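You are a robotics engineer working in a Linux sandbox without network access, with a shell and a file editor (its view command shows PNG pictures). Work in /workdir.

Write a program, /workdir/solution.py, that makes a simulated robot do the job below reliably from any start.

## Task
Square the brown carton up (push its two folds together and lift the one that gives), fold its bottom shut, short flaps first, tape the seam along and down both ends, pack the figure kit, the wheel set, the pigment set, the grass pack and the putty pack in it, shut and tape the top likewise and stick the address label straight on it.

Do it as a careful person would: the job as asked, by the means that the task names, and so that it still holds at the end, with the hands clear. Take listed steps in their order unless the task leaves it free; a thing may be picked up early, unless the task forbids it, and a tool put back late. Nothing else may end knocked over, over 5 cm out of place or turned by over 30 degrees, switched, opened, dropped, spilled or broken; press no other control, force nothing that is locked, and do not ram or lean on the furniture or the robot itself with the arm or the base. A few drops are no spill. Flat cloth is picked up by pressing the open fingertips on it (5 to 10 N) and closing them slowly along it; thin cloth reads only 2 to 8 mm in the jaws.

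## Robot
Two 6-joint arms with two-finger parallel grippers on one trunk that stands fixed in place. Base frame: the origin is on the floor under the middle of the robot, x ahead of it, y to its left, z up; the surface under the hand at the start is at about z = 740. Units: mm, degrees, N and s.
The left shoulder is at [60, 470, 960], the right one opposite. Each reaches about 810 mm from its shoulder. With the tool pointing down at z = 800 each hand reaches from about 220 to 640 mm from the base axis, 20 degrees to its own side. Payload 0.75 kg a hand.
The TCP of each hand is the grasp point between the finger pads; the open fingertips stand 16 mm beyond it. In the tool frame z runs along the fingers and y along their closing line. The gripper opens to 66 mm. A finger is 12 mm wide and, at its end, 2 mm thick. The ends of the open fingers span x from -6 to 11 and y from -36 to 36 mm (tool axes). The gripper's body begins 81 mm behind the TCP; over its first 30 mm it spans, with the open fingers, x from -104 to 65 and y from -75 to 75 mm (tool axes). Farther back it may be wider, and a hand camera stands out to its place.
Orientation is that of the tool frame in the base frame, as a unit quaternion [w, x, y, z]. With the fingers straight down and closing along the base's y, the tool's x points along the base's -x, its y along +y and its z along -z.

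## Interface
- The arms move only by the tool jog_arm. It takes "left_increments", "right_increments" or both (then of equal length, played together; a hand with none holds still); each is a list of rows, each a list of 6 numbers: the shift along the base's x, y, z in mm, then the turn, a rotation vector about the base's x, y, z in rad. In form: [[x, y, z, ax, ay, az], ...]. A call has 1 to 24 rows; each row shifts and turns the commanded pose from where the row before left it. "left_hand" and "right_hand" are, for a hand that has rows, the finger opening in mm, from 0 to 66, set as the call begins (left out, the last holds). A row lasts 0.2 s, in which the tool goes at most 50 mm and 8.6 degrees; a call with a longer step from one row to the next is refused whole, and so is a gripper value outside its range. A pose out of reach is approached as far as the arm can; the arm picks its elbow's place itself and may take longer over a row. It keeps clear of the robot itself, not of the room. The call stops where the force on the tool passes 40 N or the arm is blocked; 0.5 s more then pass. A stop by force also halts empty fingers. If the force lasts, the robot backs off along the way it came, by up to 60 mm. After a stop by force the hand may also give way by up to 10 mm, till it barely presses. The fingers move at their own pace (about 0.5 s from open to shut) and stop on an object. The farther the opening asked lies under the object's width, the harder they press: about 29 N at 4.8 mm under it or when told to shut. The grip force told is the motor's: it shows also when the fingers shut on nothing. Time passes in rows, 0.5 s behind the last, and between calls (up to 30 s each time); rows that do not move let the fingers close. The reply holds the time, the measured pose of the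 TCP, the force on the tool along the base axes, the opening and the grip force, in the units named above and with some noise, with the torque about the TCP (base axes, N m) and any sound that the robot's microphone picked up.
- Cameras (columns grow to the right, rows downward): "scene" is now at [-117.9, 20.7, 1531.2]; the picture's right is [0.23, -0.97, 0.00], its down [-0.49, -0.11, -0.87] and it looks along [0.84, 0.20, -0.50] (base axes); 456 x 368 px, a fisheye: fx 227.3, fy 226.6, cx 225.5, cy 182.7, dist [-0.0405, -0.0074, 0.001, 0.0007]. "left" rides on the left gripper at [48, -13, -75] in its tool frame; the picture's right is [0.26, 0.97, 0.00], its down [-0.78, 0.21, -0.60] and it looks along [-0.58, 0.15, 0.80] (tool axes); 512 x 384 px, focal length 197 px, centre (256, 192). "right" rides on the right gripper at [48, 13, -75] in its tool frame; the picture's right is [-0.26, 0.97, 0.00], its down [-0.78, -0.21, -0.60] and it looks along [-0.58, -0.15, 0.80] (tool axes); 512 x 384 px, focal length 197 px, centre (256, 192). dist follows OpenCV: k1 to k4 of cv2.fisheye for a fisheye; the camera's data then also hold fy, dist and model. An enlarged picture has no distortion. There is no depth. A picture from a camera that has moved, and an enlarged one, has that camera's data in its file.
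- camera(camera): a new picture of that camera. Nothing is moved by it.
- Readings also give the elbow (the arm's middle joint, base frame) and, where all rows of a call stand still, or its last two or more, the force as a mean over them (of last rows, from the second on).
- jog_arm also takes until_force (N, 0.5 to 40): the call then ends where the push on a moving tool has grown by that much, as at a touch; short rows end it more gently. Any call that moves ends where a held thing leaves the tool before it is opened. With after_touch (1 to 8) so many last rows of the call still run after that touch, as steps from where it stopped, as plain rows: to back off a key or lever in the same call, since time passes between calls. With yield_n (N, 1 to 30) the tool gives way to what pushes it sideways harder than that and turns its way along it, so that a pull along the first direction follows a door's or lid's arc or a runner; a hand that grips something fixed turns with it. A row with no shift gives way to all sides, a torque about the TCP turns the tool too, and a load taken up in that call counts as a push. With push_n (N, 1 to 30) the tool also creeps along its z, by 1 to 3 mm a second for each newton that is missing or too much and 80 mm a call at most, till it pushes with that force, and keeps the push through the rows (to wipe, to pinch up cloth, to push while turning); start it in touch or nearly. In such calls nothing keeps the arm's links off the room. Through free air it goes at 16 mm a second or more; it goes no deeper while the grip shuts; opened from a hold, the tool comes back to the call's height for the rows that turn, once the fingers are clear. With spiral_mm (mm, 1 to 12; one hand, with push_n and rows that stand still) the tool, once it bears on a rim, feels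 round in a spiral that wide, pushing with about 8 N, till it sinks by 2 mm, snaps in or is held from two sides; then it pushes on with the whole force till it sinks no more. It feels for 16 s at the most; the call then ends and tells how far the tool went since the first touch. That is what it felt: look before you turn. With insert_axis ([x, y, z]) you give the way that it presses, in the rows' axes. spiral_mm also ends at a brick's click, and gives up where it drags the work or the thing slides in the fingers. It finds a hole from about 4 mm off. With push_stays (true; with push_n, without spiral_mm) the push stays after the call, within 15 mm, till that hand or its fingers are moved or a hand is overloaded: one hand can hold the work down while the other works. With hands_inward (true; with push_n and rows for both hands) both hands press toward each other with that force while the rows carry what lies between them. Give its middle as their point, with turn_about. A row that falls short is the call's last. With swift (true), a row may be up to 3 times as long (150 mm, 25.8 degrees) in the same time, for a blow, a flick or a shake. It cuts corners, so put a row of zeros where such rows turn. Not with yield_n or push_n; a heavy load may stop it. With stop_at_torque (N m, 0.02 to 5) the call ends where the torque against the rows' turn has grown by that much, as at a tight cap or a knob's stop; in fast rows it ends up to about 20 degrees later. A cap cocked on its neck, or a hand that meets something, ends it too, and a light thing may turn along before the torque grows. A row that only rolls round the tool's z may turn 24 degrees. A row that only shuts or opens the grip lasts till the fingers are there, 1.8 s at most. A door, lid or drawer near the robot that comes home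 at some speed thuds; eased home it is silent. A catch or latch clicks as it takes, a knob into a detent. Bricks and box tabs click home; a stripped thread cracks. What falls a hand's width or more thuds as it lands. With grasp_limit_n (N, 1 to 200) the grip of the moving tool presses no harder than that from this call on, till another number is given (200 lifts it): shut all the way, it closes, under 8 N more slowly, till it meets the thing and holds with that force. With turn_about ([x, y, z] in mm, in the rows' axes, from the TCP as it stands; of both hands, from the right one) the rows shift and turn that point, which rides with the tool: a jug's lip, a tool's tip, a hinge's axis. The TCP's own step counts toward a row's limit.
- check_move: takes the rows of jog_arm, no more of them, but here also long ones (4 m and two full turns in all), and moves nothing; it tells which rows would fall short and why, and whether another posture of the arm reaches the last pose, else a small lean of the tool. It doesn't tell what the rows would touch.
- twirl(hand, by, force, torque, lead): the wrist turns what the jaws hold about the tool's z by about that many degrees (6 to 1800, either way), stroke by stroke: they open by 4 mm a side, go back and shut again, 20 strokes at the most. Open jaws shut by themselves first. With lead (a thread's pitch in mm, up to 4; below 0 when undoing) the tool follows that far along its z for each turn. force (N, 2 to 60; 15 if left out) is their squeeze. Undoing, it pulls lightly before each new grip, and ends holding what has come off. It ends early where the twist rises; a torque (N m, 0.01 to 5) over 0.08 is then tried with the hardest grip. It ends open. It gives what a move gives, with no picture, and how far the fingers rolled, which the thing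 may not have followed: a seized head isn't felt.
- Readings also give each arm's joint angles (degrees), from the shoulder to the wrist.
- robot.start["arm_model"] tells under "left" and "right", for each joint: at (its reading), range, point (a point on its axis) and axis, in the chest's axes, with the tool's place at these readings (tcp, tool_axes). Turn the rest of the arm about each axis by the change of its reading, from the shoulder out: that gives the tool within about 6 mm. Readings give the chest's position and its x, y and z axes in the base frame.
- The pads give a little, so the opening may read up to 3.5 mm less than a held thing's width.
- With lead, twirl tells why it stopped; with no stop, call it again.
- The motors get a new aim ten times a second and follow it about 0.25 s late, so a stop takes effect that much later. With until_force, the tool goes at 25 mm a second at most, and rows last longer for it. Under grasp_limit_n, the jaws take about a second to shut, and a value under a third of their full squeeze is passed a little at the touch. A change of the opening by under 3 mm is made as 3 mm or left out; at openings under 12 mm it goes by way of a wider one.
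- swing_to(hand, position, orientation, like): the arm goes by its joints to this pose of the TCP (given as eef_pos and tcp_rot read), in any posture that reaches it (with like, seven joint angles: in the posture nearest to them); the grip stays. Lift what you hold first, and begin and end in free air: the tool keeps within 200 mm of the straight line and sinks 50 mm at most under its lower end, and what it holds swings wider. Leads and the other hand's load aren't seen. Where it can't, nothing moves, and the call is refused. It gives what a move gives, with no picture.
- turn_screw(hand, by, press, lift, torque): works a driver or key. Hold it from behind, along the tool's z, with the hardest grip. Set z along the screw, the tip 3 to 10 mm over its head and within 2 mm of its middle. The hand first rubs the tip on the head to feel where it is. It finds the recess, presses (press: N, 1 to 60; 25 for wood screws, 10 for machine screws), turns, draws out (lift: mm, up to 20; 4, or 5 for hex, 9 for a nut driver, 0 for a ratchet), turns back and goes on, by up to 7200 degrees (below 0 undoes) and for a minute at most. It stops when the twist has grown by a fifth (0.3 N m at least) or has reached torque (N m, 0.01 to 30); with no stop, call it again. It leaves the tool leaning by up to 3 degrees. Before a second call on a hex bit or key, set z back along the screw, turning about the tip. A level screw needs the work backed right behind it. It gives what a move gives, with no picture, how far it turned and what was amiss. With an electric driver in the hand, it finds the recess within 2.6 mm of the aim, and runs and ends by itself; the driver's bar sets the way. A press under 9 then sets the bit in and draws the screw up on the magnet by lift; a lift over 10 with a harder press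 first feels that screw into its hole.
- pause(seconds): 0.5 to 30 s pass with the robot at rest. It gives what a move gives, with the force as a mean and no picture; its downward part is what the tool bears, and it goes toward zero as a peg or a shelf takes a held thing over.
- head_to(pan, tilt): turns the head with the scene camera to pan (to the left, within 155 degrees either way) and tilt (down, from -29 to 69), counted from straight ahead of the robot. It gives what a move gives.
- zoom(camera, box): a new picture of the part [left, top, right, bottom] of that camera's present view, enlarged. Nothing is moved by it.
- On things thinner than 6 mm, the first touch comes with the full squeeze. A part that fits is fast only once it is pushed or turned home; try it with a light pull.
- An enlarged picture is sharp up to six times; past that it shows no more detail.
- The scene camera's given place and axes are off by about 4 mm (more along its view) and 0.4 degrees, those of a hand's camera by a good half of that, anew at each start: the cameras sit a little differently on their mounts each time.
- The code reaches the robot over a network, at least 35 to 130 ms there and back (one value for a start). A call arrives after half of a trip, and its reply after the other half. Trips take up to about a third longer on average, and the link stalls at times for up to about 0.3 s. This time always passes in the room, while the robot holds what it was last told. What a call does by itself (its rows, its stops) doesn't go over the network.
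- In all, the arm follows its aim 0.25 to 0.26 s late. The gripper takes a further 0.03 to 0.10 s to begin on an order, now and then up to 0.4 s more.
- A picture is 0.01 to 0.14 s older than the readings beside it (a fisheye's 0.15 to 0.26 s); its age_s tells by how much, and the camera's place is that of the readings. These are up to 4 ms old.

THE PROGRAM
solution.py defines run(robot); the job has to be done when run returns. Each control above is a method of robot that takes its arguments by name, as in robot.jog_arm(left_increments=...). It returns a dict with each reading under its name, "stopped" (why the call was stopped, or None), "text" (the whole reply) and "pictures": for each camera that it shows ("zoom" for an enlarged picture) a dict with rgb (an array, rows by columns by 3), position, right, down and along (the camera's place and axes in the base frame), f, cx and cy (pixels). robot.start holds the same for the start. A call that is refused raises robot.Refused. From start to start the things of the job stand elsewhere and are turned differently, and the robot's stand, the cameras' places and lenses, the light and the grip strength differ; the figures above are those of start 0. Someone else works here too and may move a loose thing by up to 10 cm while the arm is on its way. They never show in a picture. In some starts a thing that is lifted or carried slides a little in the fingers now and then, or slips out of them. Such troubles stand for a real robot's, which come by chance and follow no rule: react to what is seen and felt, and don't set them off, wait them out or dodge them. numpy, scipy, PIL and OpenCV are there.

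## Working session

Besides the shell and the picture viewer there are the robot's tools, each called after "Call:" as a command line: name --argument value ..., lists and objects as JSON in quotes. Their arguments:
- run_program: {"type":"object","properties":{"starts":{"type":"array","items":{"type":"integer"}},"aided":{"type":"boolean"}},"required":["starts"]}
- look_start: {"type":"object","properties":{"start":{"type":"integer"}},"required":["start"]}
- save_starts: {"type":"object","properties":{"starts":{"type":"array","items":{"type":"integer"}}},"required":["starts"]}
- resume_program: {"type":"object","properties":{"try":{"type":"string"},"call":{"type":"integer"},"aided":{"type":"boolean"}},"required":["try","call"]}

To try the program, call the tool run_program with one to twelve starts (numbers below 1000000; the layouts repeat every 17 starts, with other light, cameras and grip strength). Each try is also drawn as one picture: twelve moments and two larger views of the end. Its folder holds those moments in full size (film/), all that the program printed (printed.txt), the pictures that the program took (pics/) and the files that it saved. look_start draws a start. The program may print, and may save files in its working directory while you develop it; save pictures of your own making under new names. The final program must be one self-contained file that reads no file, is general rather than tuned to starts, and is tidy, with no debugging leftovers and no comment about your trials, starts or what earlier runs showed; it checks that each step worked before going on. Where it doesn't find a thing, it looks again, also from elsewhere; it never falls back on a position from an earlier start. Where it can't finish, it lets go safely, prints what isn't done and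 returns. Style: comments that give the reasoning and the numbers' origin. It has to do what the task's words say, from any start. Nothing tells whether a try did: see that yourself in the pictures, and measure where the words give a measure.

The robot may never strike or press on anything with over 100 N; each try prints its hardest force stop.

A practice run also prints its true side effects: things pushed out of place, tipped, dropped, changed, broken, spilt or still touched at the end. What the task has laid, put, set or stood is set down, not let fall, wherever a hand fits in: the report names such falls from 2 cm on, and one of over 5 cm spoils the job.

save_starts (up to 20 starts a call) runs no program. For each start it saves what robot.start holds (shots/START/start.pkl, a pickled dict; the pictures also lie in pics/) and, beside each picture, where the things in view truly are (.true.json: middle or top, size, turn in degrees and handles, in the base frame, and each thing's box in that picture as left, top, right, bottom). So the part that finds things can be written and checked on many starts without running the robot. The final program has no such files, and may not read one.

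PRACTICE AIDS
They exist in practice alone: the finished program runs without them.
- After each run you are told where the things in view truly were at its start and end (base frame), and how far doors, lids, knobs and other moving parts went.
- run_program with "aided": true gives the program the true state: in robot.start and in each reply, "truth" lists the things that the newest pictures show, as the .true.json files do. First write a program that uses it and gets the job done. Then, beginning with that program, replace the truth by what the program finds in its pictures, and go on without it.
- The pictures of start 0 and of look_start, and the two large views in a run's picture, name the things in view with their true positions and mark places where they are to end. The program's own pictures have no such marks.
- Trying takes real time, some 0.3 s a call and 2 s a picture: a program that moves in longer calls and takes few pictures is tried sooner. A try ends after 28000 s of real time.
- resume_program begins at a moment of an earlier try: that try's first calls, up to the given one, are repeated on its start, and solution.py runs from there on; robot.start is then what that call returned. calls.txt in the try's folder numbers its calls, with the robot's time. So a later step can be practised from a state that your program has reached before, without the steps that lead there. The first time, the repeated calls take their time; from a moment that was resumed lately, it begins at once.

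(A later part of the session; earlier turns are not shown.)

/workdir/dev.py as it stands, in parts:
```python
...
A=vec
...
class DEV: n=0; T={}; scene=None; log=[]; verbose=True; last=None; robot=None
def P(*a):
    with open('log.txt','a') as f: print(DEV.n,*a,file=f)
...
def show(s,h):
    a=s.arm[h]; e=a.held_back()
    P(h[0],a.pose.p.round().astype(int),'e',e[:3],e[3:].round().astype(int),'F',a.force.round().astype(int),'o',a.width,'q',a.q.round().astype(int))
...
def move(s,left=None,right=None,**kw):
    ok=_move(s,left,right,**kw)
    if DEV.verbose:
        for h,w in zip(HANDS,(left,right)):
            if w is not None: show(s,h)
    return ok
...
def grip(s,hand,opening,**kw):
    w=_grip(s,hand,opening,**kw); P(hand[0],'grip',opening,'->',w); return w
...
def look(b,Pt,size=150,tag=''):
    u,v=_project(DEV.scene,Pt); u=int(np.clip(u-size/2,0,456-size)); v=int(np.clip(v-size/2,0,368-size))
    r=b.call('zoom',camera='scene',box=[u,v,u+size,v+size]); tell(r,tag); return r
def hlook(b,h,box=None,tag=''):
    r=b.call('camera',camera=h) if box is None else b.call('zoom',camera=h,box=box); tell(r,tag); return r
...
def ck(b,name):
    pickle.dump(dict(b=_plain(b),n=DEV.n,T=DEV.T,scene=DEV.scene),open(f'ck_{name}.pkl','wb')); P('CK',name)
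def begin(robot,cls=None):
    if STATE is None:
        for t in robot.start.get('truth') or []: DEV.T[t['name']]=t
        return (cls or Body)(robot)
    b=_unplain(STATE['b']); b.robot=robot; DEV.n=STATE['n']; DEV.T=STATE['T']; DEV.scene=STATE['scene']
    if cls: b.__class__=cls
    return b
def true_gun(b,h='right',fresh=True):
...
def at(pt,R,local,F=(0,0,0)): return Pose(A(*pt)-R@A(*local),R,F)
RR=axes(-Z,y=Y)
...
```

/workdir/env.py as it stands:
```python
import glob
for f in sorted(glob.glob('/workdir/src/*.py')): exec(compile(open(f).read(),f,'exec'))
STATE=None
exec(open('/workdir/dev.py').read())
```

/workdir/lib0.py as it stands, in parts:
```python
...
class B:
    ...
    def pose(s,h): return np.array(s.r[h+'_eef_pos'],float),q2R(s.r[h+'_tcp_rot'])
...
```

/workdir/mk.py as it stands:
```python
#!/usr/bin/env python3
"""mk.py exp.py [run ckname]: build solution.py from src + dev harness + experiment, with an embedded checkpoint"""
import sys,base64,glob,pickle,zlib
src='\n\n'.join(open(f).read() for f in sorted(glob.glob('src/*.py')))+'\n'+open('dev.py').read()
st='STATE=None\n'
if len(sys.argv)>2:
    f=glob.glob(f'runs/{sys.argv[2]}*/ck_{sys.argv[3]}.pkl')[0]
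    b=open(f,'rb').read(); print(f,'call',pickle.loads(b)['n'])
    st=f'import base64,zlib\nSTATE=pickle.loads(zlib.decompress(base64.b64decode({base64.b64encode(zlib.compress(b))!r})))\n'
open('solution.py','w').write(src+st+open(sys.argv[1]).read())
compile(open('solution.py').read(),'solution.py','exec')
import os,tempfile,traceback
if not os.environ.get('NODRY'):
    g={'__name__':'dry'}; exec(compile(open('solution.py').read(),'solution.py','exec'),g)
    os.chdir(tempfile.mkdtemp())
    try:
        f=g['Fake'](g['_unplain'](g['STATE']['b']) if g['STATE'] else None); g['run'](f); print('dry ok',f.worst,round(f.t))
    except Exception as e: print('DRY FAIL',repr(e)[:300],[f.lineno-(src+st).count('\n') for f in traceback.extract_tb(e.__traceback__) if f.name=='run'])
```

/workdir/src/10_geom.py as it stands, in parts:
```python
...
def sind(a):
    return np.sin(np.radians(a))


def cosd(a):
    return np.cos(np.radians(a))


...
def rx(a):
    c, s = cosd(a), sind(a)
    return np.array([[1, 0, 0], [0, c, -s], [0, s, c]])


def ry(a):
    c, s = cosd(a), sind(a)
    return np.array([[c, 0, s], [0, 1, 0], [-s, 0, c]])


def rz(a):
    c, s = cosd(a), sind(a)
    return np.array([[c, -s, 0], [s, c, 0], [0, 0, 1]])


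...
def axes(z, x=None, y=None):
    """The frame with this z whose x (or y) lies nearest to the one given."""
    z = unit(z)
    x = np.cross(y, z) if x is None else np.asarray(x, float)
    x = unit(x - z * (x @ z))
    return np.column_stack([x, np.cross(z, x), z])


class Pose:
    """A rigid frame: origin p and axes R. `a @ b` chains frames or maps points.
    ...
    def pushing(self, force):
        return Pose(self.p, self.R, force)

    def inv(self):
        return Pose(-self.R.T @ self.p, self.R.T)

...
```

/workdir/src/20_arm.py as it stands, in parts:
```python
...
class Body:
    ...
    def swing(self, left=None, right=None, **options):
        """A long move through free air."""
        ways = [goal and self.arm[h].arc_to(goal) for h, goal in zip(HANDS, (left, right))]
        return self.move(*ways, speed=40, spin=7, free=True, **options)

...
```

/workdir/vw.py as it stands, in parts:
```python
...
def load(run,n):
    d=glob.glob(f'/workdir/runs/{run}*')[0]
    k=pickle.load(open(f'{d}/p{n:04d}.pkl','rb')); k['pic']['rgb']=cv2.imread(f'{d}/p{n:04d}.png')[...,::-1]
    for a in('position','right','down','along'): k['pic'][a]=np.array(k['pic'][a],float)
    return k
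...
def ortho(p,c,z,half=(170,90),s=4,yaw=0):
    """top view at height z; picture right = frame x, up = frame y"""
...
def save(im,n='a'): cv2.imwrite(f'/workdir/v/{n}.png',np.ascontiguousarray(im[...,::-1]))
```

```bash
cd /workdir; ./S 4 380
```

```text
/workdir/runs/051_start0/
150 gun 150 roller [344.5 -64.1 981.7] x [  6.  69. -72.] in hand: roller [-101.  -37.  236.] handle [-5.6  1.3 21.4] swing -24 lean -1
153 l [344 -40 985] e [-2.7 -0.3  0.6] [0 0 0] F [-8 10 -1] o 49.9 q [ 51  26  79  42  48 114]
155 Q held [262.0, -134.0, 861.0] -95.0 90 bB=90 fB=90 lB=90 lw=88 rB=90
155 l [345 -40 917] e [-1.8 -0.4 -3.3] [0 0 0] F [-1  1 13] o 49.9 q [ 51  31  85  50  40 103]
156 gun 156 roller [ 337.2 -141.4  990.8] x [  4.  57. -82.] in hand: roller [-99.1 -34.2 236.6] handle [-5.2  3.  21.2] swing -24 lean -1
158 gun 158 roller [ 339.1 -135.5  930.5] x [  5.  56. -82.] in hand: roller [-100.6  -37.4  235.6] handle [-4.8  0.6 21.1] swing -24 lean -1
159 T  C[262, -134, 861] yaw-95 tilt90 In[339, -141, 901] bB=90 bw=92 fB=90 gun[336, -173, 1077] 85 90 lB=90 lt=-0 lw=88 rB=90
159 CK a
160    >> heard: rip
161 gun 161 roller [ 338.6 -131.6  918.8] x [  4.  57. -82.] in hand: roller [-100.2  -38.   236.2] handle [-4.9  0.8 21.7] swing -24 lean -1
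161 r [ 333 -251 1149] e [ 0.6  0.3 -3.7] [ 0 -1  1] F [3 2 4] o 21.7 q [ 17   1  82  42 106  22]
162 T  C[262, -134, 861] yaw-95 tilt90 In[339, -141, 901] bB=90 bw=92 fB=90 gun[335, -170, 1065] 86 89 lB=90 lt=-0 lw=88 rB=90
163    >> heard: rip
164 gun 164 roller [ 332.9 -175.5  918.8] x [  3.  57. -82.] in hand: roller [-98.8 -37.3 236.6] handle [-5.5 -0.1 20.9] swing -23 lean -1
164 r [ 331 -294 1149] e [ 1.4 -2.7 -3.5] [0 0 1] F [12  4  5] o 21.7 q [ 10  -1  85  41 110  17]
165 T  C[262, -134, 861] yaw-95 tilt90 In[339, -141, 901] bB=90 bw=92 fB=90 gun[332, -214, 1065] 86 90 lB=90 lt=-0 lw=88 rB=90
166    >> heard: rip
167 gun 167 roller [ 326.9 -237.5  918.5] x [  3.  56. -82.] in hand: roller [-98.2 -41.  235.5] handle [-5.  -1.  20.3] swing -23 lean -1
167 r [ 325 -354 1149] e [ 0.9 -2.3 -3.1] [0 0 1] F [13  1  4] o 21.7 q [  1  -4  87  39 116   9]
168 T  C[262, -134, 861] yaw-95 tilt90 In[339, -141, 901] bB=90 bw=92 fB=90 gun[326, -275, 1065] 86 90 lB=90 lt=-0 lw=88 rB=90
168 CK b
```

View /workdir/v/a.png

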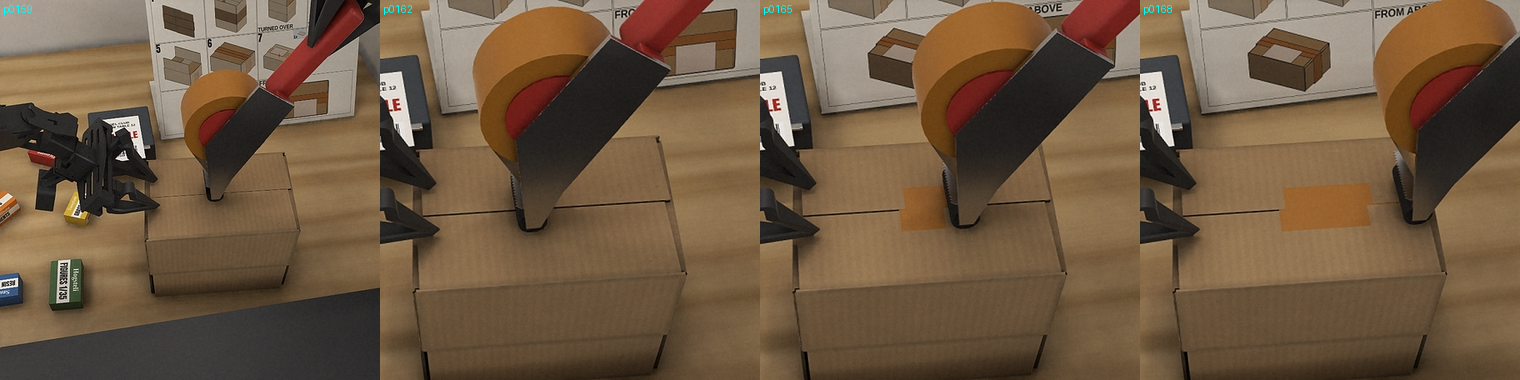

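```bash
cd /workdir; python3 - <<'E'
from vw import *
ims=[]
for n in (165,168):
    k=load('051',n); im=ortho(k['pic'],(339,-141),908,half=(130,50),s=5,yaw=-95); ims.append(im)
save(np.vstack(ims))
E
```

```text
(no output)
```

View /workdir/v/a.png

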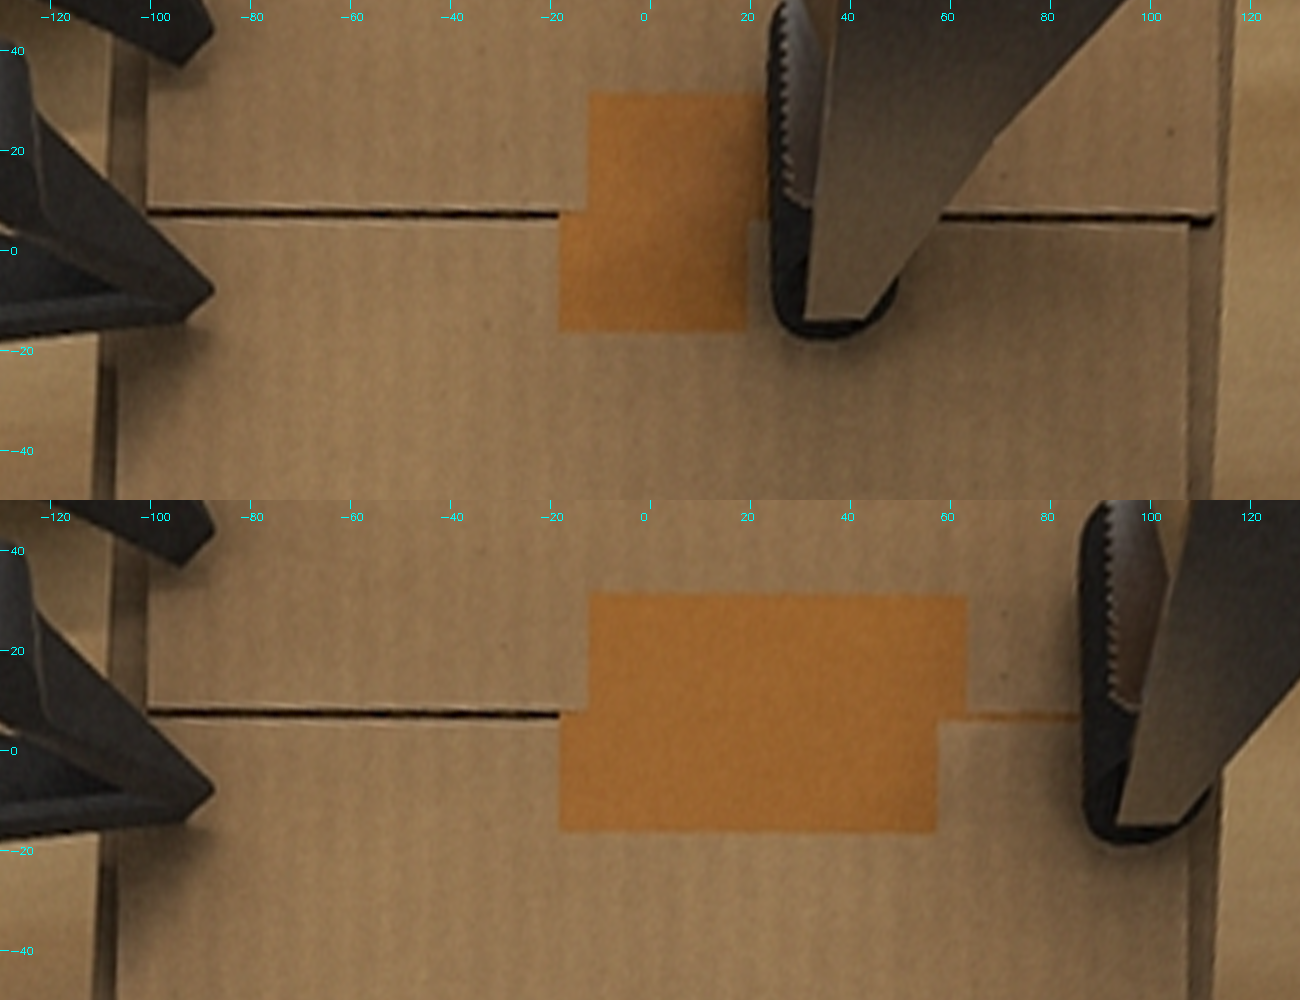

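```bash
cd /workdir; cat > e1.py <<'E'
def run(robot):
    b=begin(robot); L,R=b.arm['left'],b.arm['right']; DEV.verbose=False
    C=Pose((339,-141,0),rz(-5)); TP=A(2.5,0,16)
    rel=R.pose.inv()@true_gun(b)
    def gun(y,z,lean,F=(0,0,0),side=0):
        Rg=rx(lean)@ry(side)@axes(X,x=-Z)
        return (C@Pose(A(0,y,z)-Rg@A(142,-52,0),Rg)@rel.inv()).pushing(C.R@A(*F))
    def st(size=90): true_gun(b); show(b,'right'); look(b,A(340,-200,920),size)
    b.move(right=[gun(-95,919,35,(0,0,-13))],speed=5); st()
    b.move(right=[gun(-60,919,35,(0,0,-13))],speed=5); st()
    b.move(right=[gun(-108,919,35,(0,-2,-13))],speed=5); st(); ck(b,'a')
    b.move(right=[gun(-113,919,37,(0,-1,-10)),gun(-121,916,39,(0,3,-6)),gun(-124,908,40,(0,6,-2)),gun(-124,895,40,(0,6,-2))],speed=3); st()
    b.move(right=[gun(-124,865,40,(0,6,-2))],speed=4); st(); ck(b,'b')
    for lean in (28,16,5):
        b.move(right=[gun(-124,865,lean,(0,5,0),side=-(40-lean)*.1)],speed=10,spin=2); st()
    ck(b,'c')
E
python3 mk.py e1.py 051 b
```

```text
runs/051_start0/ck_b.pkl call 168
dry ok {'right': {'slack': 10, 'pitch': 99, 'jump': 3}} 18
```

Call:
resume_program --try "051_start0" --call 168 --aided true

```text
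start 0: the program ran to its end; ended at 317 s after 25 calls; force stops 0; side effects: show carton back bottom is still touched; show carton front bottom is still touched; tape gun is still touched; picture: runs/052_start0/film.png
truly, at the start (base frame, mm): brown carton middle [365.0, -65.0, 742.0], turned -90.0 degrees; figure kit middle [318.0, 117.0, 753.0], turned 177.0 degrees; brown carton inside top [325.0, -65.0, 818.0], turned -90.0 degrees; wheel set middle [320.0, 228.0, 755.0], turned 90.0 degrees; pigment set middle [486.0, 243.0, 757.0], turned -48.0 degrees; grass pack middle [476.0, 85.0, 752.0], turned -24.0 degrees; putty pack middle [620.0, 138.0, 754.0], turned 61.0 degrees; address label middle [580.0, -10.0, 815.0], turned -90.0 degrees; brown carton back bottom flap middle [281.0, -215.0, 751.0], turned to 0.0 degrees (shut 90.0, open 0.0); brown carton back wall middle [365.0, -215.0, 751.0], turned to 178.0 degrees (shut 90.0, open 0.0); brown carton front bottom flap middle [281.0, -65.0, 742.0], turned to 0.0 degrees (shut 90.0, open 0.0); brown carton left bottom flap middle [285.0, -30.0, 748.0], turned to 0.0 degrees (shut 90.0, open 0.0); brown carton left wall middle [365.0, -30.0, 748.0], turned to 2.0 degrees (shut 90.0, open 0.0); brown carton back top flap middle [449.0, -215.0, 751.0], turned to 0.0 degrees (shut 90.0, open 0.0); brown carton front top flap middle [449.0, -65.0, 742.0], turned to 0.0 degrees (shut 90.0, open 0.0); brown carton left top flap middle [445.0, -30.0, 748.0], turned to 0.0 degrees (shut 90.0, open 0.0)
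truly, at the end (base frame, mm): brown carton middle [264.0, -136.0, 861.0], turned -95.0 degrees; figure kit middle [315.0, 118.0, 753.0], turned 176.0 degrees; brown carton inside top [341.0, -142.0, 901.0], turned -95.0 degrees; wheel set middle [320.0, 228.0, 755.0], turned 90.0 degrees; pigment set middle [486.0, 243.0, 757.0], turned -48.0 degrees; grass pack middle [476.0, 85.0, 752.0], turned -24.0 degrees; putty pack middle [620.0, 138.0, 754.0], turned 61.0 degrees; address label middle [580.0, -10.0, 815.0], turned -90.0 degrees; brown carton left bottom flap middle [346.0, -71.0, 903.0], turned to 90.3 degrees (shut 90.0, open 0.0); brown carton left wall middle [350.0, -34.0, 861.0], turned to 87.8 degrees (shut 90.0, open 0.0); brown carton front bottom flap middle [302.0, -139.0, 907.0], turned to 90.3 degrees (shut 90.0, open 0.0); brown carton back bottom flap middle [379.0, -151.0, 907.0], turned to 90.3 degrees (shut 90.0, open 0.0); red tape gun middle [370.0, -219.0, 1035.0], turned 4.0 degrees; brown carton left top flap middle [350.0, -34.0, 781.0], turned to -0.0 degrees (shut 90.0, open 0.0); brown carton back wall middle [417.0, -154.0, 861.0], turned to 92.2 degrees (shut 90.0, open 0.0); brown carton right bottom flap middle [335.0, -218.0, 903.0], turned to 90.3 degrees (shut 90.0, open 0.0)
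truly, parts that move: brown carton back bottom flap turns from 90 (shut) to 0 (open) degrees: 0 at the start, 0 to 90.3 on the way, 90.3 at the end; brown carton back wall turns from 90 (shut) to 0 (open) degrees: 178 at the start, 92.2 to 178 on the way, 92.2 at the end; brown carton front bottom flap turns from 90 (shut) to 0 (open) degrees: 0 at the start, 0 to 90.3 on the way, 90.3 at the end; brown carton left bottom flap turns from 90 (shut) to 0 (open) degrees: 0 at the start, 0 to 90.3 on the way, 90.3 at the end; brown carton left wall turns from 90 (shut) to 0 (open) degrees: 2 at the start, 2 to 87.8 on the way, 87.8 at the end; brown carton back top flap turns from 90 (shut) to 0 (open) degrees: 0 at the start, 0 to 0 on the way, 0 at the end; brown carton front top flap turns from 90 (shut) to 0 (open) degrees: 0 at the start, 0 to 1.4 on the way, 0.4 at the end; brown carton left top flap turns from 90 (shut) to 0 (open) degrees: 0 at the start, 0 to 0 on the way, -0 at the end
```

```bash
cd /workdir; ./S 4 380
```

```text
/workdir/runs/052_start0/
169 gun 169 roller [ 326.9 -237.5  918.5] x [  3.  56. -82.] in hand: roller [-98.2 -41.  235.5] handle [-5.  -1.  20.3] swing -23 lean -1
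170    >> heard: rip
171 gun 171 roller [ 330.6 -236.5  919.1] x [  5.  58. -82.] in hand: roller [-99.  -40.2 234.5] handle [-4.2 -1.1 19.8] swing -24 lean -1
171 r [ 323 -355 1148] e [-0.8 -1.6 -1.1] [0 0 1] F [10 -1  8] o 21.7 q [  0  -5  89  39 115   8]
172 T  C[263, -134, 861] yaw-95 tilt90 In[339, -141, 901] bB=90 bw=92 fB=90 gun[326, -276, 1065] 85 89 lB=90 lt=-0 lw=88 rB=90
173    >> heard: rip
174 gun 174 roller [ 332.7 -196.2  919.7] x [  4.  59. -81.] in hand: roller [-97.6 -36.1 237. ] handle [-5.4 -0.3 20.7] swing -23 lean -0
174 r [ 327 -320 1147] e [ 0.3 -0.8 -1.6] [0 0 0] F [-8 -3 -3] o 21.7 q [  6  -3  87  41 112  13]
175 T  C[263, -134, 861] yaw-95 tilt90 In[339, -141, 901] bB=90 bw=92 fB=90 gun[330, -238, 1065] 85 89 lB=90 lt=-0 lw=88 rB=90
176    >> heard: rip
177 gun 177 roller [ 328.3 -247.3  919.7] x [  4.  59. -81.] in hand: roller [-97.3 -39.1 235.8] handle [-5.  -1.8 19.7] swing -23 lean -1
177 r [ 322 -369 1147] e [-0.5 -2.3 -1.6] [1 0 1] F [10  1  5] o 21.7 q [ -2  -5  89  39 117   5]
178 T  C[263, -134, 861] yaw-95 tilt90 In[339, -141, 901] bB=90 bw=92 fB=90 gun[325, -289, 1065] 85 89 lB=90 lt=-0 lw=88 rB=90
178 CK a
180 gun 180 roller [ 322.6 -238.   918.1] x [  4.  72. -69.] in hand: roller [-93.3 -28.5 238.3] handle [-3.1 -3.2 19.6] swing -22 lean 2
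180 r [ 317 -394 1122] e [-2.9  7.5  8.7] [ 2 -2  2] F [ 2 -3  9] o 22.3 q [-10  -6  97  40 116  -8]
181 T  C[263, -134, 861] yaw-95 tilt90 In[339, -141, 901] bB=90 bw=92 fB=90 gun[317, -304, 1054] 87 88 lB=90 lt=-0 lw=88 rB=90
182    >> heard: rip, rip
183 gun 183 roller [ 321.1 -207.7  918.2] x [  3.  81. -58.] in hand: roller [-89.7  -4.  239.2] handle [-2.4 -2.4 18. ] swing -22 lean 8
183 r [ 318 -390 1097] e [-1.9 11.7 13.3] [ 5 -4  3] F [ 3 -1 16] o 26.4 q [-10  -5 102  41 112 -14]
184 T  C[263, -134, 861] yaw-95 tilt90 In[339, -141, 901] bB=90 bw=92 fB=90 gun[316, -293, 1043] 88 87 lB=90 lt=-0 lw=88 rB=90
184 CK b
185    >> heard: rip
186 gun 186 roller [ 325.7 -191.4  918.9] x [  6.  69. -72.] in hand: roller [-94.1   3.1 237.5] handle [-3.4  0.7 17.6] swing -22 lean 9
186 r [ 312 -340 1126] e [-6.2 13.4 18.8] [ 5 -4  4] F [-3 -3 11] o 26.7 q [  4  -8  95  36 109   4]
187 T  C[263, -134, 861] yaw-95 tilt90 In[339, -141, 901] bB=90 bw=92 fB=90 gun[315, -252, 1057] 85 86 lB=90 lt=-0 lw=88 rB=90
188    >> heard: rip
189 gun 189 roller [ 330.4 -169.   919.7] x [  9.  57. -81.] in hand: roller [-96.8  17.7 235.6] handle [-3.4  5.5 17.1] swing -23 lean 11
189 r [ 309 -288 1145] e [-8.8 12.7 23.9] [ 6 -4  5] F [-9 -6 14] o 28.5 q [ 19  -5  85  29 109  21]
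190 T  C[263, -134, 861] yaw-95 tilt90 In[339, -141, 901] bB=90 bw=92 fB=90 gun[315, -208, 1065] 81 84 lB=90 lt=-0 lw=88 rB=90
191    >> heard: rip, snap
192 gun 192 roller [ 438.3 -265.2  908.3] x [ 51.   4. -86.] in hand: roller [-190.5  -36.4  161.1] handle [-10.7   4.   10.6] swing -50 lean -1
192 r [ 313 -245 1126] e [-3.8  6.   3.5] [ 0 -1  0] F [ -7  -6 -10] o 22.3 q [ 32   4  75  18 112  40]
193 T  C[264, -136, 861] yaw-95 tilt90 In[341, -142, 901] bB=90 bw=92 fB=90 gun[370, -219, 1035] 4 59 lB=90 lt=-0 lw=88 rB=90
193 CK c
```

View /workdir/v/a.png

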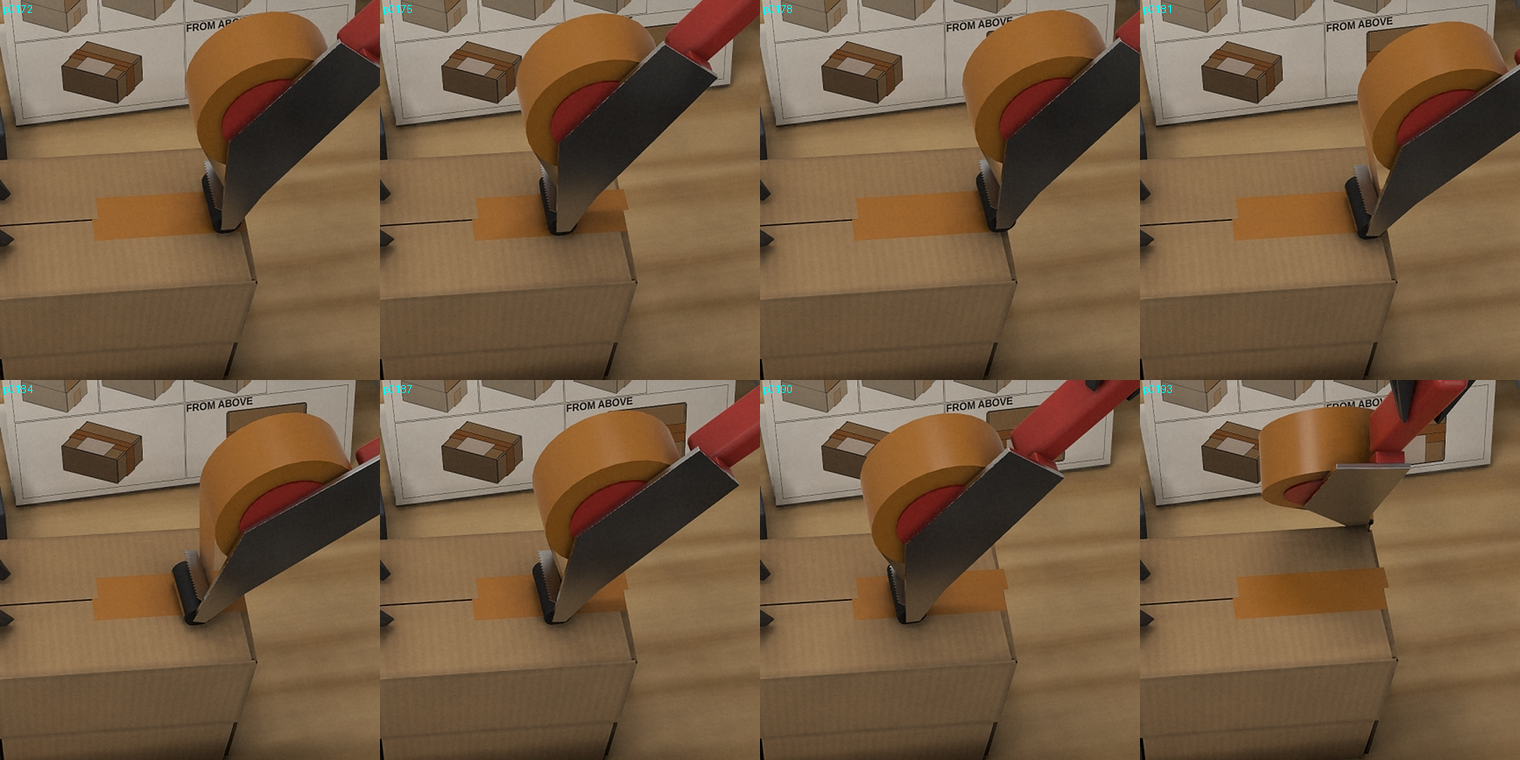

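```bash
cd /workdir; cat > e1.py <<'E'
def run(robot):
    b=begin(robot); L,R=b.arm['left'],b.arm['right']; DEV.verbose=False
    C=Pose((339,-141,0),rz(-5)); TP=A(2.5,0,16)
    rel=R.pose.inv()@true_gun(b)
    def gun(y,z,lean,F=(0,0,0),side=0):
        Rg=rx(lean)@ry(side)@axes(X,x=-Z)
        return (C@Pose(A(0,y,z)-Rg@A(142,-52,0),Rg)@rel.inv()).pushing(C.R@A(*F))
    def st(size=70):
        G=true_gun(b); P('      in carton',C.inv()@(G@A(142,-52,0))); show(b,'right'); look(b,A(335,-260,900),size)
    b.move(right=[gun(-108,921,35),gun(-160,921,35)],speed=5); st()
    b.move(right=[gun(-155,895,38),gun(-140,868,40)],speed=5); st(); ck(b,'a')
    for F in (0,2,4,6):
        b.move(right=[gun(-124,866,40,(0,F,0))],speed=3); st()
    ck(b,'b')
    for lean in (30,20,10):
        b.move(right=[gun(-124,866,lean,(0,3,0))],speed=10,spin=2); st()
    ck(b,'c')
E
python3 mk.py e1.py 052 a
```

```text
runs/052_start0/ck_a.pkl call 178
dry ok {'right': {'slack': 5, 'pitch': 99, 'jump': 3}} 15
```

Call:
resume_program --try "052_start0" --call 178 --aided true

```text
start 0: the program ran to its end; ended at 321 s after 28 calls; force stops 0; side effects: show carton back bottom is still touched; show carton front bottom is still touched; tape gun is still touched; picture: runs/053_start0/film.png
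truly, at the start (base frame, mm): brown carton middle [365.0, -65.0, 742.0], turned -90.0 degrees; figure kit middle [318.0, 117.0, 753.0], turned 177.0 degrees; brown carton inside top [325.0, -65.0, 818.0], turned -90.0 degrees; wheel set middle [320.0, 228.0, 755.0], turned 90.0 degrees; pigment set middle [486.0, 243.0, 757.0], turned -48.0 degrees; grass pack middle [476.0, 85.0, 752.0], turned -24.0 degrees; putty pack middle [620.0, 138.0, 754.0], turned 61.0 degrees; address label middle [580.0, -10.0, 815.0], turned -90.0 degrees; brown carton back bottom flap middle [281.0, -215.0, 751.0], turned to 0.0 degrees (shut 90.0, open 0.0); brown carton back wall middle [365.0, -215.0, 751.0], turned to 178.0 degrees (shut 90.0, open 0.0); brown carton front bottom flap middle [281.0, -65.0, 742.0], turned to 0.0 degrees (shut 90.0, open 0.0); brown carton left bottom flap middle [285.0, -30.0, 748.0], turned to 0.0 degrees (shut 90.0, open 0.0); brown carton left wall middle [365.0, -30.0, 748.0], turned to 2.0 degrees (shut 90.0, open 0.0); brown carton back top flap middle [449.0, -215.0, 751.0], turned to 0.0 degrees (shut 90.0, open 0.0); brown carton front top flap middle [449.0, -65.0, 742.0], turned to 0.0 degrees (shut 90.0, open 0.0); brown carton left top flap middle [445.0, -30.0, 748.0], turned to 0.0 degrees (shut 90.0, open 0.0)
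truly, at the end (base frame, mm): brown carton middle [263.0, -134.0, 861.0], turned -95.0 degrees; figure kit middle [315.0, 118.0, 753.0], turned 176.0 degrees; brown carton inside top [340.0, -141.0, 901.0], turned -95.0 degrees; wheel set middle [320.0, 228.0, 755.0], turned 90.0 degrees; pigment set middle [486.0, 243.0, 757.0], turned -48.0 degrees; grass pack middle [476.0, 85.0, 752.0], turned -24.0 degrees; putty pack middle [620.0, 138.0, 754.0], turned 61.0 degrees; address label middle [580.0, -10.0, 815.0], turned -90.0 degrees; brown carton left bottom flap middle [345.0, -71.0, 903.0], turned to 90.0 degrees (shut 90.0, open 0.0); brown carton left wall middle [350.0, -33.0, 861.0], turned to 87.8 degrees (shut 90.0, open 0.0); brown carton front bottom flap middle [302.0, -138.0, 907.0], turned to 90.3 degrees (shut 90.0, open 0.0); brown carton back bottom flap middle [378.0, -150.0, 907.0], turned to 90.3 degrees (shut 90.0, open 0.0); red tape gun middle [329.0, -250.0, 1017.0], turned 82.0 degrees; brown carton left top flap middle [350.0, -33.0, 782.0], turned to -0.0 degrees (shut 90.0, open 0.0); brown carton back wall middle [416.0, -154.0, 861.0], turned to 92.2 degrees (shut 90.0, open 0.0); brown carton right bottom flap middle [334.0, -218.0, 903.0], turned to 90.0 degrees (shut 90.0, open 0.0)
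truly, parts that move: brown carton back bottom flap turns from 90 (shut) to 0 (open) degrees: 0 at the start, 0 to 90.3 on the way, 90.3 at the end; brown carton back wall turns from 90 (shut) to 0 (open) degrees: 178 at the start, 92.2 to 178 on the way, 92.2 at the end; brown carton front bottom flap turns from 90 (shut) to 0 (open) degrees: 0 at the start, 0 to 90.3 on the way, 90.3 at the end; brown carton left bottom flap turns from 90 (shut) to 0 (open) degrees: 0 at the start, 0 to 90 on the way, 90 at the end; brown carton left wall turns from 90 (shut) to 0 (open) degrees: 2 at the start, 2 to 87.8 on the way, 87.8 at the end; brown carton back top flap turns from 90 (shut) to 0 (open) degrees: 0 at the start, 0 to 0 on the way, 0 at the end; brown carton front top flap turns from 90 (shut) to 0 (open) degrees: 0 at the start, 0 to 0 on the way, 0 at the end; brown carton left top flap turns from 90 (shut) to 0 (open) degrees: 0 at the start, 0 to 0 on the way, -0 at the end
```

```bash
cd /workdir; ./S 5 300 | grep -v ' T  '
```

```text
/workdir/runs/053_start0/
179 gun 179 roller [ 328.3 -247.3  919.7] x [  4.  59. -81.] in hand: roller [-97.3 -39.1 235.8] handle [-5.  -1.8 19.7] swing -23 lean -1
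181 gun 181 roller [ 323.2 -306.7  921. ] x [  5.  55. -83.] in hand: roller [-95.5 -45.2 235. ] handle [-4.  -2.1 19.7] swing -23 lean -2
181       in carton [  -1.3 -166.5  921. ]
181 r [ 317 -418 1153] e [-0.8 -1.   2.2] [0 0 0] F [ -9   3 -11] o 21.7 q [-11  -5  88  36 122   0]
184 gun 184 roller [ 319.8 -286.8  865.7] x [  4.  62. -78.] in hand: roller [-93.5 -46.1 236.3] handle [-3.4 -4.  20.2] swing -23 lean -2
184       in carton [  -6.5 -146.9  865.7]
184 r [ 316 -417 1089] e [-2.  -0.4  1.7] [0 0 0] F [ 1 -2  1] o 21.7 q [-13  -5 102  36 113 -12]
185 CK a
187 gun 187 roller [ 321.2 -273.7  861.4] x [  4.  62. -78.] in hand: roller [-94.2 -48.2 235.4] handle [-3.8 -4.3 19.8] swing -23 lean -2
187       in carton [  -6.1 -133.8  861.4]
187 r [ 318 -402 1085] e [-1.9 -1.5  0.2] [0 0 0] F [11 -4  0] o 21.7 q [-10  -5 102  37 111  -9]
190 gun 190 roller [ 323.3 -273.9  860. ] x [  5.  61. -79.] in hand: roller [-94.8 -49.2 235. ] handle [-3.3 -4.4 20.1] swing -23 lean -3
190       in carton [  -4.1 -133.7  860. ]
190 r [ 318 -401 1085] e [-1.3  0.1 -0.1] [0 0 0] F [10 -5 -1] o 21.7 q [-10  -5 102  37 110  -9]
193 gun 193 roller [ 322.5 -271.9  860. ] x [  5.  61. -79.] in hand: roller [-95.6 -49.9 235.2] handle [-3.2 -5.  20.6] swing -23 lean -3
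193       in carton [  -5.  -131.8  860. ]
193 r [ 317 -399 1086] e [-2.   2.2  0.6] [0 0 0] F [ 8 -3 -3] o 21.7 q [ -9  -5 102  37 110  -9]
195    >> heard: snap
196 gun 196 roller [ 322.6 -274.   859.4] x [  5.  60. -80.] in hand: roller [-95.6 -53.7 233.8] handle [-3.1 -4.6 20.1] swing -23 lean -4
196       in carton [  -4.8 -134.   859.4]
196 r [ 317 -398 1086] e [-2.1  3.1  1. ] [0 0 0] F [10 -5  0] o 22.0 q [ -9  -5 102  37 110  -9]
197 CK b
199 gun 199 roller [ 320.1 -278.9  861.5] x [  2.  44. -90.] in hand: roller [-92.2 -55.6 234.9] handle [-4.9 -2.  20.1] swing -22 lean -5
199       in carton [  -6.8 -139.   861.5]
199 r [ 321 -359 1107] e [-2.3  1.8  1.8] [0 0 0] F [-10  -1  -9] o 22.3 q [  2  -5  95  33 110   6]
202 gun 202 roller [ 322.1 -285.8  865.5] x [  1.  25. -97.] in hand: roller [-92.8 -58.  233.9] handle [-5.5  0.4 20.4] swing -22 lean -6
202       in carton [  -4.2 -145.8  865.5]
202 r [ 324 -319 1122] e [-2.5 -0.9  3.2] [ 0  0 -1] F [-9 -5 -8] o 22.6 q [ 13  -2  86  27 111  21]
205 gun 205 roller [ 323.7 -294.3  872.5] x [   1.    5. -100.] in hand: roller [-93.1 -58.1 232.4] handle [-4.1  3.3 20.5] swing -23 lean -7
205       in carton [  -1.9 -154.   872.5]
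205 r [ 329 -279 1129] e [-1.3 -5.6  5.1] [-1  0 -2] F [-10 -11  -3] o 22.9 q [ 24   4  76  21 114  36]
206 CK c
```

View /workdir/v/a.png

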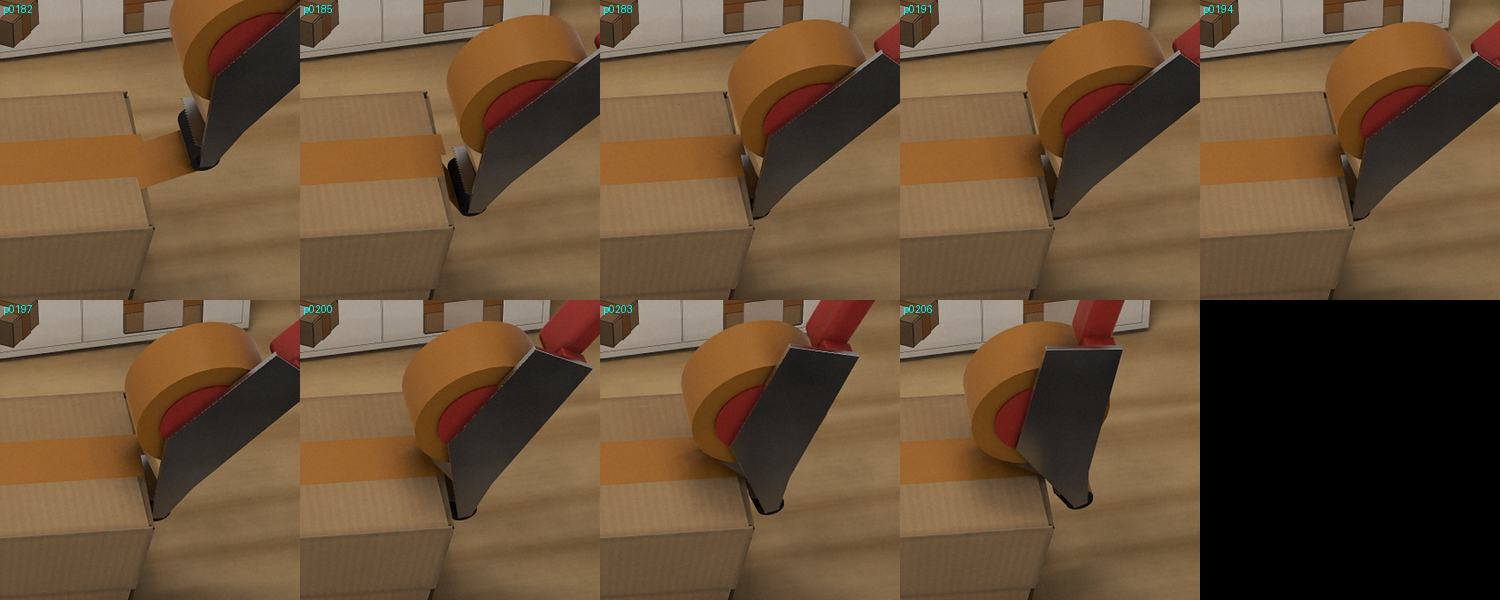

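View /workdir/runs/053_start0/film.png

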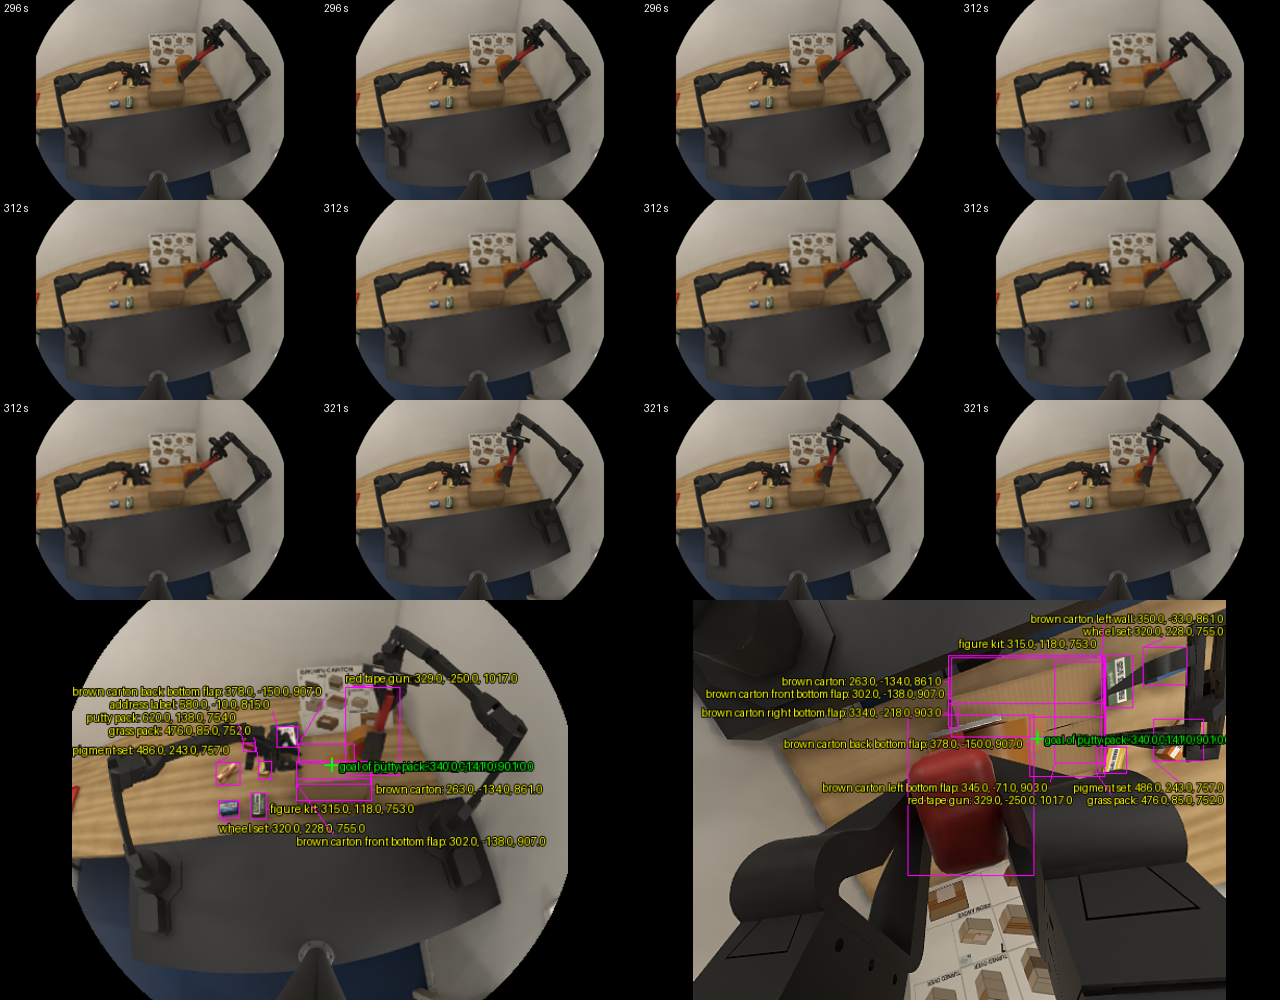

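```bash
cd /workdir; cat > e1.py <<'E'
def run(robot):
    b=begin(robot); L,R=b.arm['left'],b.arm['right']; DEV.verbose=False
    C=Pose((339,-141,0),rz(-5)); TP=A(2.5,0,16)
    G=Pose((394,-433,769),rz(-10)); p=G@A(-95,-17,0); Rt=axes(-Z,y=G.R[:,1])
    b.move(right=R.goal+A(0,-30,0),speed=10)
    b.move(right=Pose(p+A(140,0,300),Rt),speed=20,spin=4,free=True); rel=R.pose.inv()@true_gun(b)
    foot=A(150,-52,-27); f=rel@foot; r=np.hypot(f[0],f[2]); a0=np.degrees(np.arctan2(f[2],-f[0])); P('foot',f,r,a0)
    F0=G@foot
    def way(a,dz=0): return Pose(F0+dz*Z-Rt@A(-r*cosd(a),f[1],r*sind(a)),Rt)
    b.move(right=way(a0,15),speed=15,free=True); true_gun(b)
    b.move(right=[way(a0,2)]+[way(a,-1) for a in np.arange(a0-4,10,-8)],speed=10); true_gun(b); show(b,'right')
    b.move(right=[way(9,-1)],speed=5); true_gun(b); show(b,'right'); look(b,A(390,-430,780),100)
    b.grip('right',50); b.move(right=R.goal+A(0,0,100)); look(b,A(390,-430,780),100)
    Rv=rx(50)@rz(-90)@RR
    b.swing(right=at(C@A(0,-200,900),rx(45)@rz(90)@RR,TP),grip={'right':66}); hlook(b,'right'); ck(b,'a')
E
python3 mk.py e1.py 053 b
```

```text
runs/053_start0/ck_b.pkl call 197
dry ok {'right': {'slack': 11, 'pitch': 26, 'jump': 8}} 22
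```

Call:
resume_program --try "053_start0" --call 197 --aided true

```text
start 0: the program ran to its end; ended at 340 s after 16 calls; force stops 0; side effects: show carton back bottom is still touched; show carton front bottom is still touched; picture: runs/054_start0/film.png
truly, at the start (base frame, mm): brown carton middle [365.0, -65.0, 742.0], turned -90.0 degrees; figure kit middle [318.0, 117.0, 753.0], turned 177.0 degrees; brown carton inside top [325.0, -65.0, 818.0], turned -90.0 degrees; wheel set middle [320.0, 228.0, 755.0], turned 90.0 degrees; pigment set middle [486.0, 243.0, 757.0], turned -48.0 degrees; grass pack middle [476.0, 85.0, 752.0], turned -24.0 degrees; putty pack middle [620.0, 138.0, 754.0], turned 61.0 degrees; address label middle [580.0, -10.0, 815.0], turned -90.0 degrees; brown carton back bottom flap middle [281.0, -215.0, 751.0], turned to 0.0 degrees (shut 90.0, open 0.0); brown carton back wall middle [365.0, -215.0, 751.0], turned to 178.0 degrees (shut 90.0, open 0.0); brown carton front bottom flap middle [281.0, -65.0, 742.0], turned to 0.0 degrees (shut 90.0, open 0.0); brown carton left bottom flap middle [285.0, -30.0, 748.0], turned to 0.0 degrees (shut 90.0, open 0.0); brown carton left wall middle [365.0, -30.0, 748.0], turned to 2.0 degrees (shut 90.0, open 0.0); brown carton back top flap middle [449.0, -215.0, 751.0], turned to 0.0 degrees (shut 90.0, open 0.0); brown carton front top flap middle [449.0, -65.0, 742.0], turned to 0.0 degrees (shut 90.0, open 0.0); brown carton left top flap middle [445.0, -30.0, 748.0], turned to 0.0 degrees (shut 90.0, open 0.0)
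truly, at the end (base frame, mm): brown carton middle [263.0, -134.0, 861.0], turned -95.0 degrees; figure kit middle [315.0, 118.0, 753.0], turned 176.0 degrees; brown carton inside top [339.0, -141.0, 901.0], turned -95.0 degrees; wheel set middle [320.0, 228.0, 755.0], turned 90.0 degrees; pigment set middle [486.0, 243.0, 757.0], turned -48.0 degrees; grass pack middle [476.0, 85.0, 752.0], turned -24.0 degrees; putty pack middle [620.0, 138.0, 754.0], turned 61.0 degrees; address label middle [580.0, -10.0, 815.0], turned -90.0 degrees; brown carton left bottom flap middle [344.0, -71.0, 903.0], turned to 90.0 degrees (shut 90.0, open 0.0); brown carton left wall middle [349.0, -33.0, 861.0], turned to 87.8 degrees (shut 90.0, open 0.0); brown carton right wall middle [329.0, -256.0, 861.0], turned to 87.8 degrees (shut 90.0, open 0.0); brown carton front bottom flap middle [301.0, -138.0, 907.0], turned to 90.2 degrees (shut 90.0, open 0.0); brown carton back bottom flap middle [377.0, -150.0, 907.0], turned to 90.3 degrees (shut 90.0, open 0.0); brown carton right bottom flap middle [334.0, -218.0, 903.0], turned to 90.0 degrees (shut 90.0, open 0.0); brown carton left top flap middle [349.0, -33.0, 782.0], turned to -0.0 degrees (shut 90.0, open 0.0); brown carton back wall middle [415.0, -154.0, 861.0], turned to 92.2 degrees (shut 90.0, open 0.0)
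truly, parts that move: brown carton back bottom flap turns from 90 (shut) to 0 (open) degrees: 0 at the start, 0 to 90.3 on the way, 90.3 at the end; brown carton back wall turns from 90 (shut) to 0 (open) degrees: 178 at the start, 92.2 to 178 on the way, 92.2 at the end; brown carton front bottom flap turns from 90 (shut) to 0 (open) degrees: 0 at the start, 0 to 90.3 on the way, 90.2 at the end; brown carton left bottom flap turns from 90 (shut) to 0 (open) degrees: 0 at the start, 0 to 90 on the way, 90 at the end; brown carton left wall turns from 90 (shut) to 0 (open) degrees: 2 at the start, 2 to 87.8 on the way, 87.8 at the end; brown carton back top flap turns from 90 (shut) to 0 (open) degrees: 0 at the start, 0 to 0 on the way, 0 at the end; brown carton front top flap turns from 90 (shut) to 0 (open) degrees: 0 at the start, 0 to 0 on the way, 0 at the end; brown carton left top flap turns from 90 (shut) to 0 (open) degrees: 0 at the start, 0 to 0 on the way, -0 at the end
```

```bash
cd /workdir; ./S 3 500 
```

```text
/workdir/runs/054_start0/
200 gun 200 roller [ 515.8 -481.5  835.6] x [ 35.  -7. -93.] in hand: roller [-88.8 -40.  234.7] handle [-4.7 -0.4 15.7] swing -21 lean -1
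200 foot [-66.5 -40.2 251.8] 260.4668399665697 75.20849645553191
202 gun 202 roller [ 550.  -512.1  773.8] x [ 34.  -8. -94.] in hand: roller [-85.5 -39.5 236.1] handle [-4.1  0.1 16.1] swing -20 lean -1
205 gun 205 roller [ 518.8 -499.4  769.2] x [ 97. -16. -15.] in hand: roller [-236.   -26.4   46.3] handle [-2.9  2.5  8.3] swing -81 lean 1
205 r [ 292 -429  813] e [-0.5 -1.8  4. ] [ 0 -1 -1] F [ 2 -1  4] o 21.7 q [ 10   0 145   0  34  21]
207 gun 207 roller [ 516.3 -496.1  770.1] x [ 99. -15.  -3.] in hand: roller [-239.5  -23.9   17.7] handle [-3.2  1.9  7.5] swing -88 lean 2
207 r [ 286 -427  786] e [-0.8 -1.3  3.8] [ 0 -1 -1] F [ 4 -1  5] o 21.7 q [ 11   6 147   0  27  21]
208 T  C[263, -134, 861] yaw-95 tilt90 In[339, -141, 901] bB=90 bw=92 fB=90 gun[384, -423, 775] -9 2 lB=90 lt=-0 lw=88 rt=0
209 r grip 50 -> 49.6
211 T  C[263, -134, 861] yaw-95 tilt90 In[339, -141, 901] bB=90 bw=92 fB=90 gun[382, -424, 769] -9 0 lB=90 lt=-0 lw=88 rw=88
213 T  C[263, -134, 861] yaw-95 tilt90 In[339, -141, 901] bB=90 bw=92 fB=90 lB=90 lt=-0 lw=88 rB=90 rw=88
213 CK a
```

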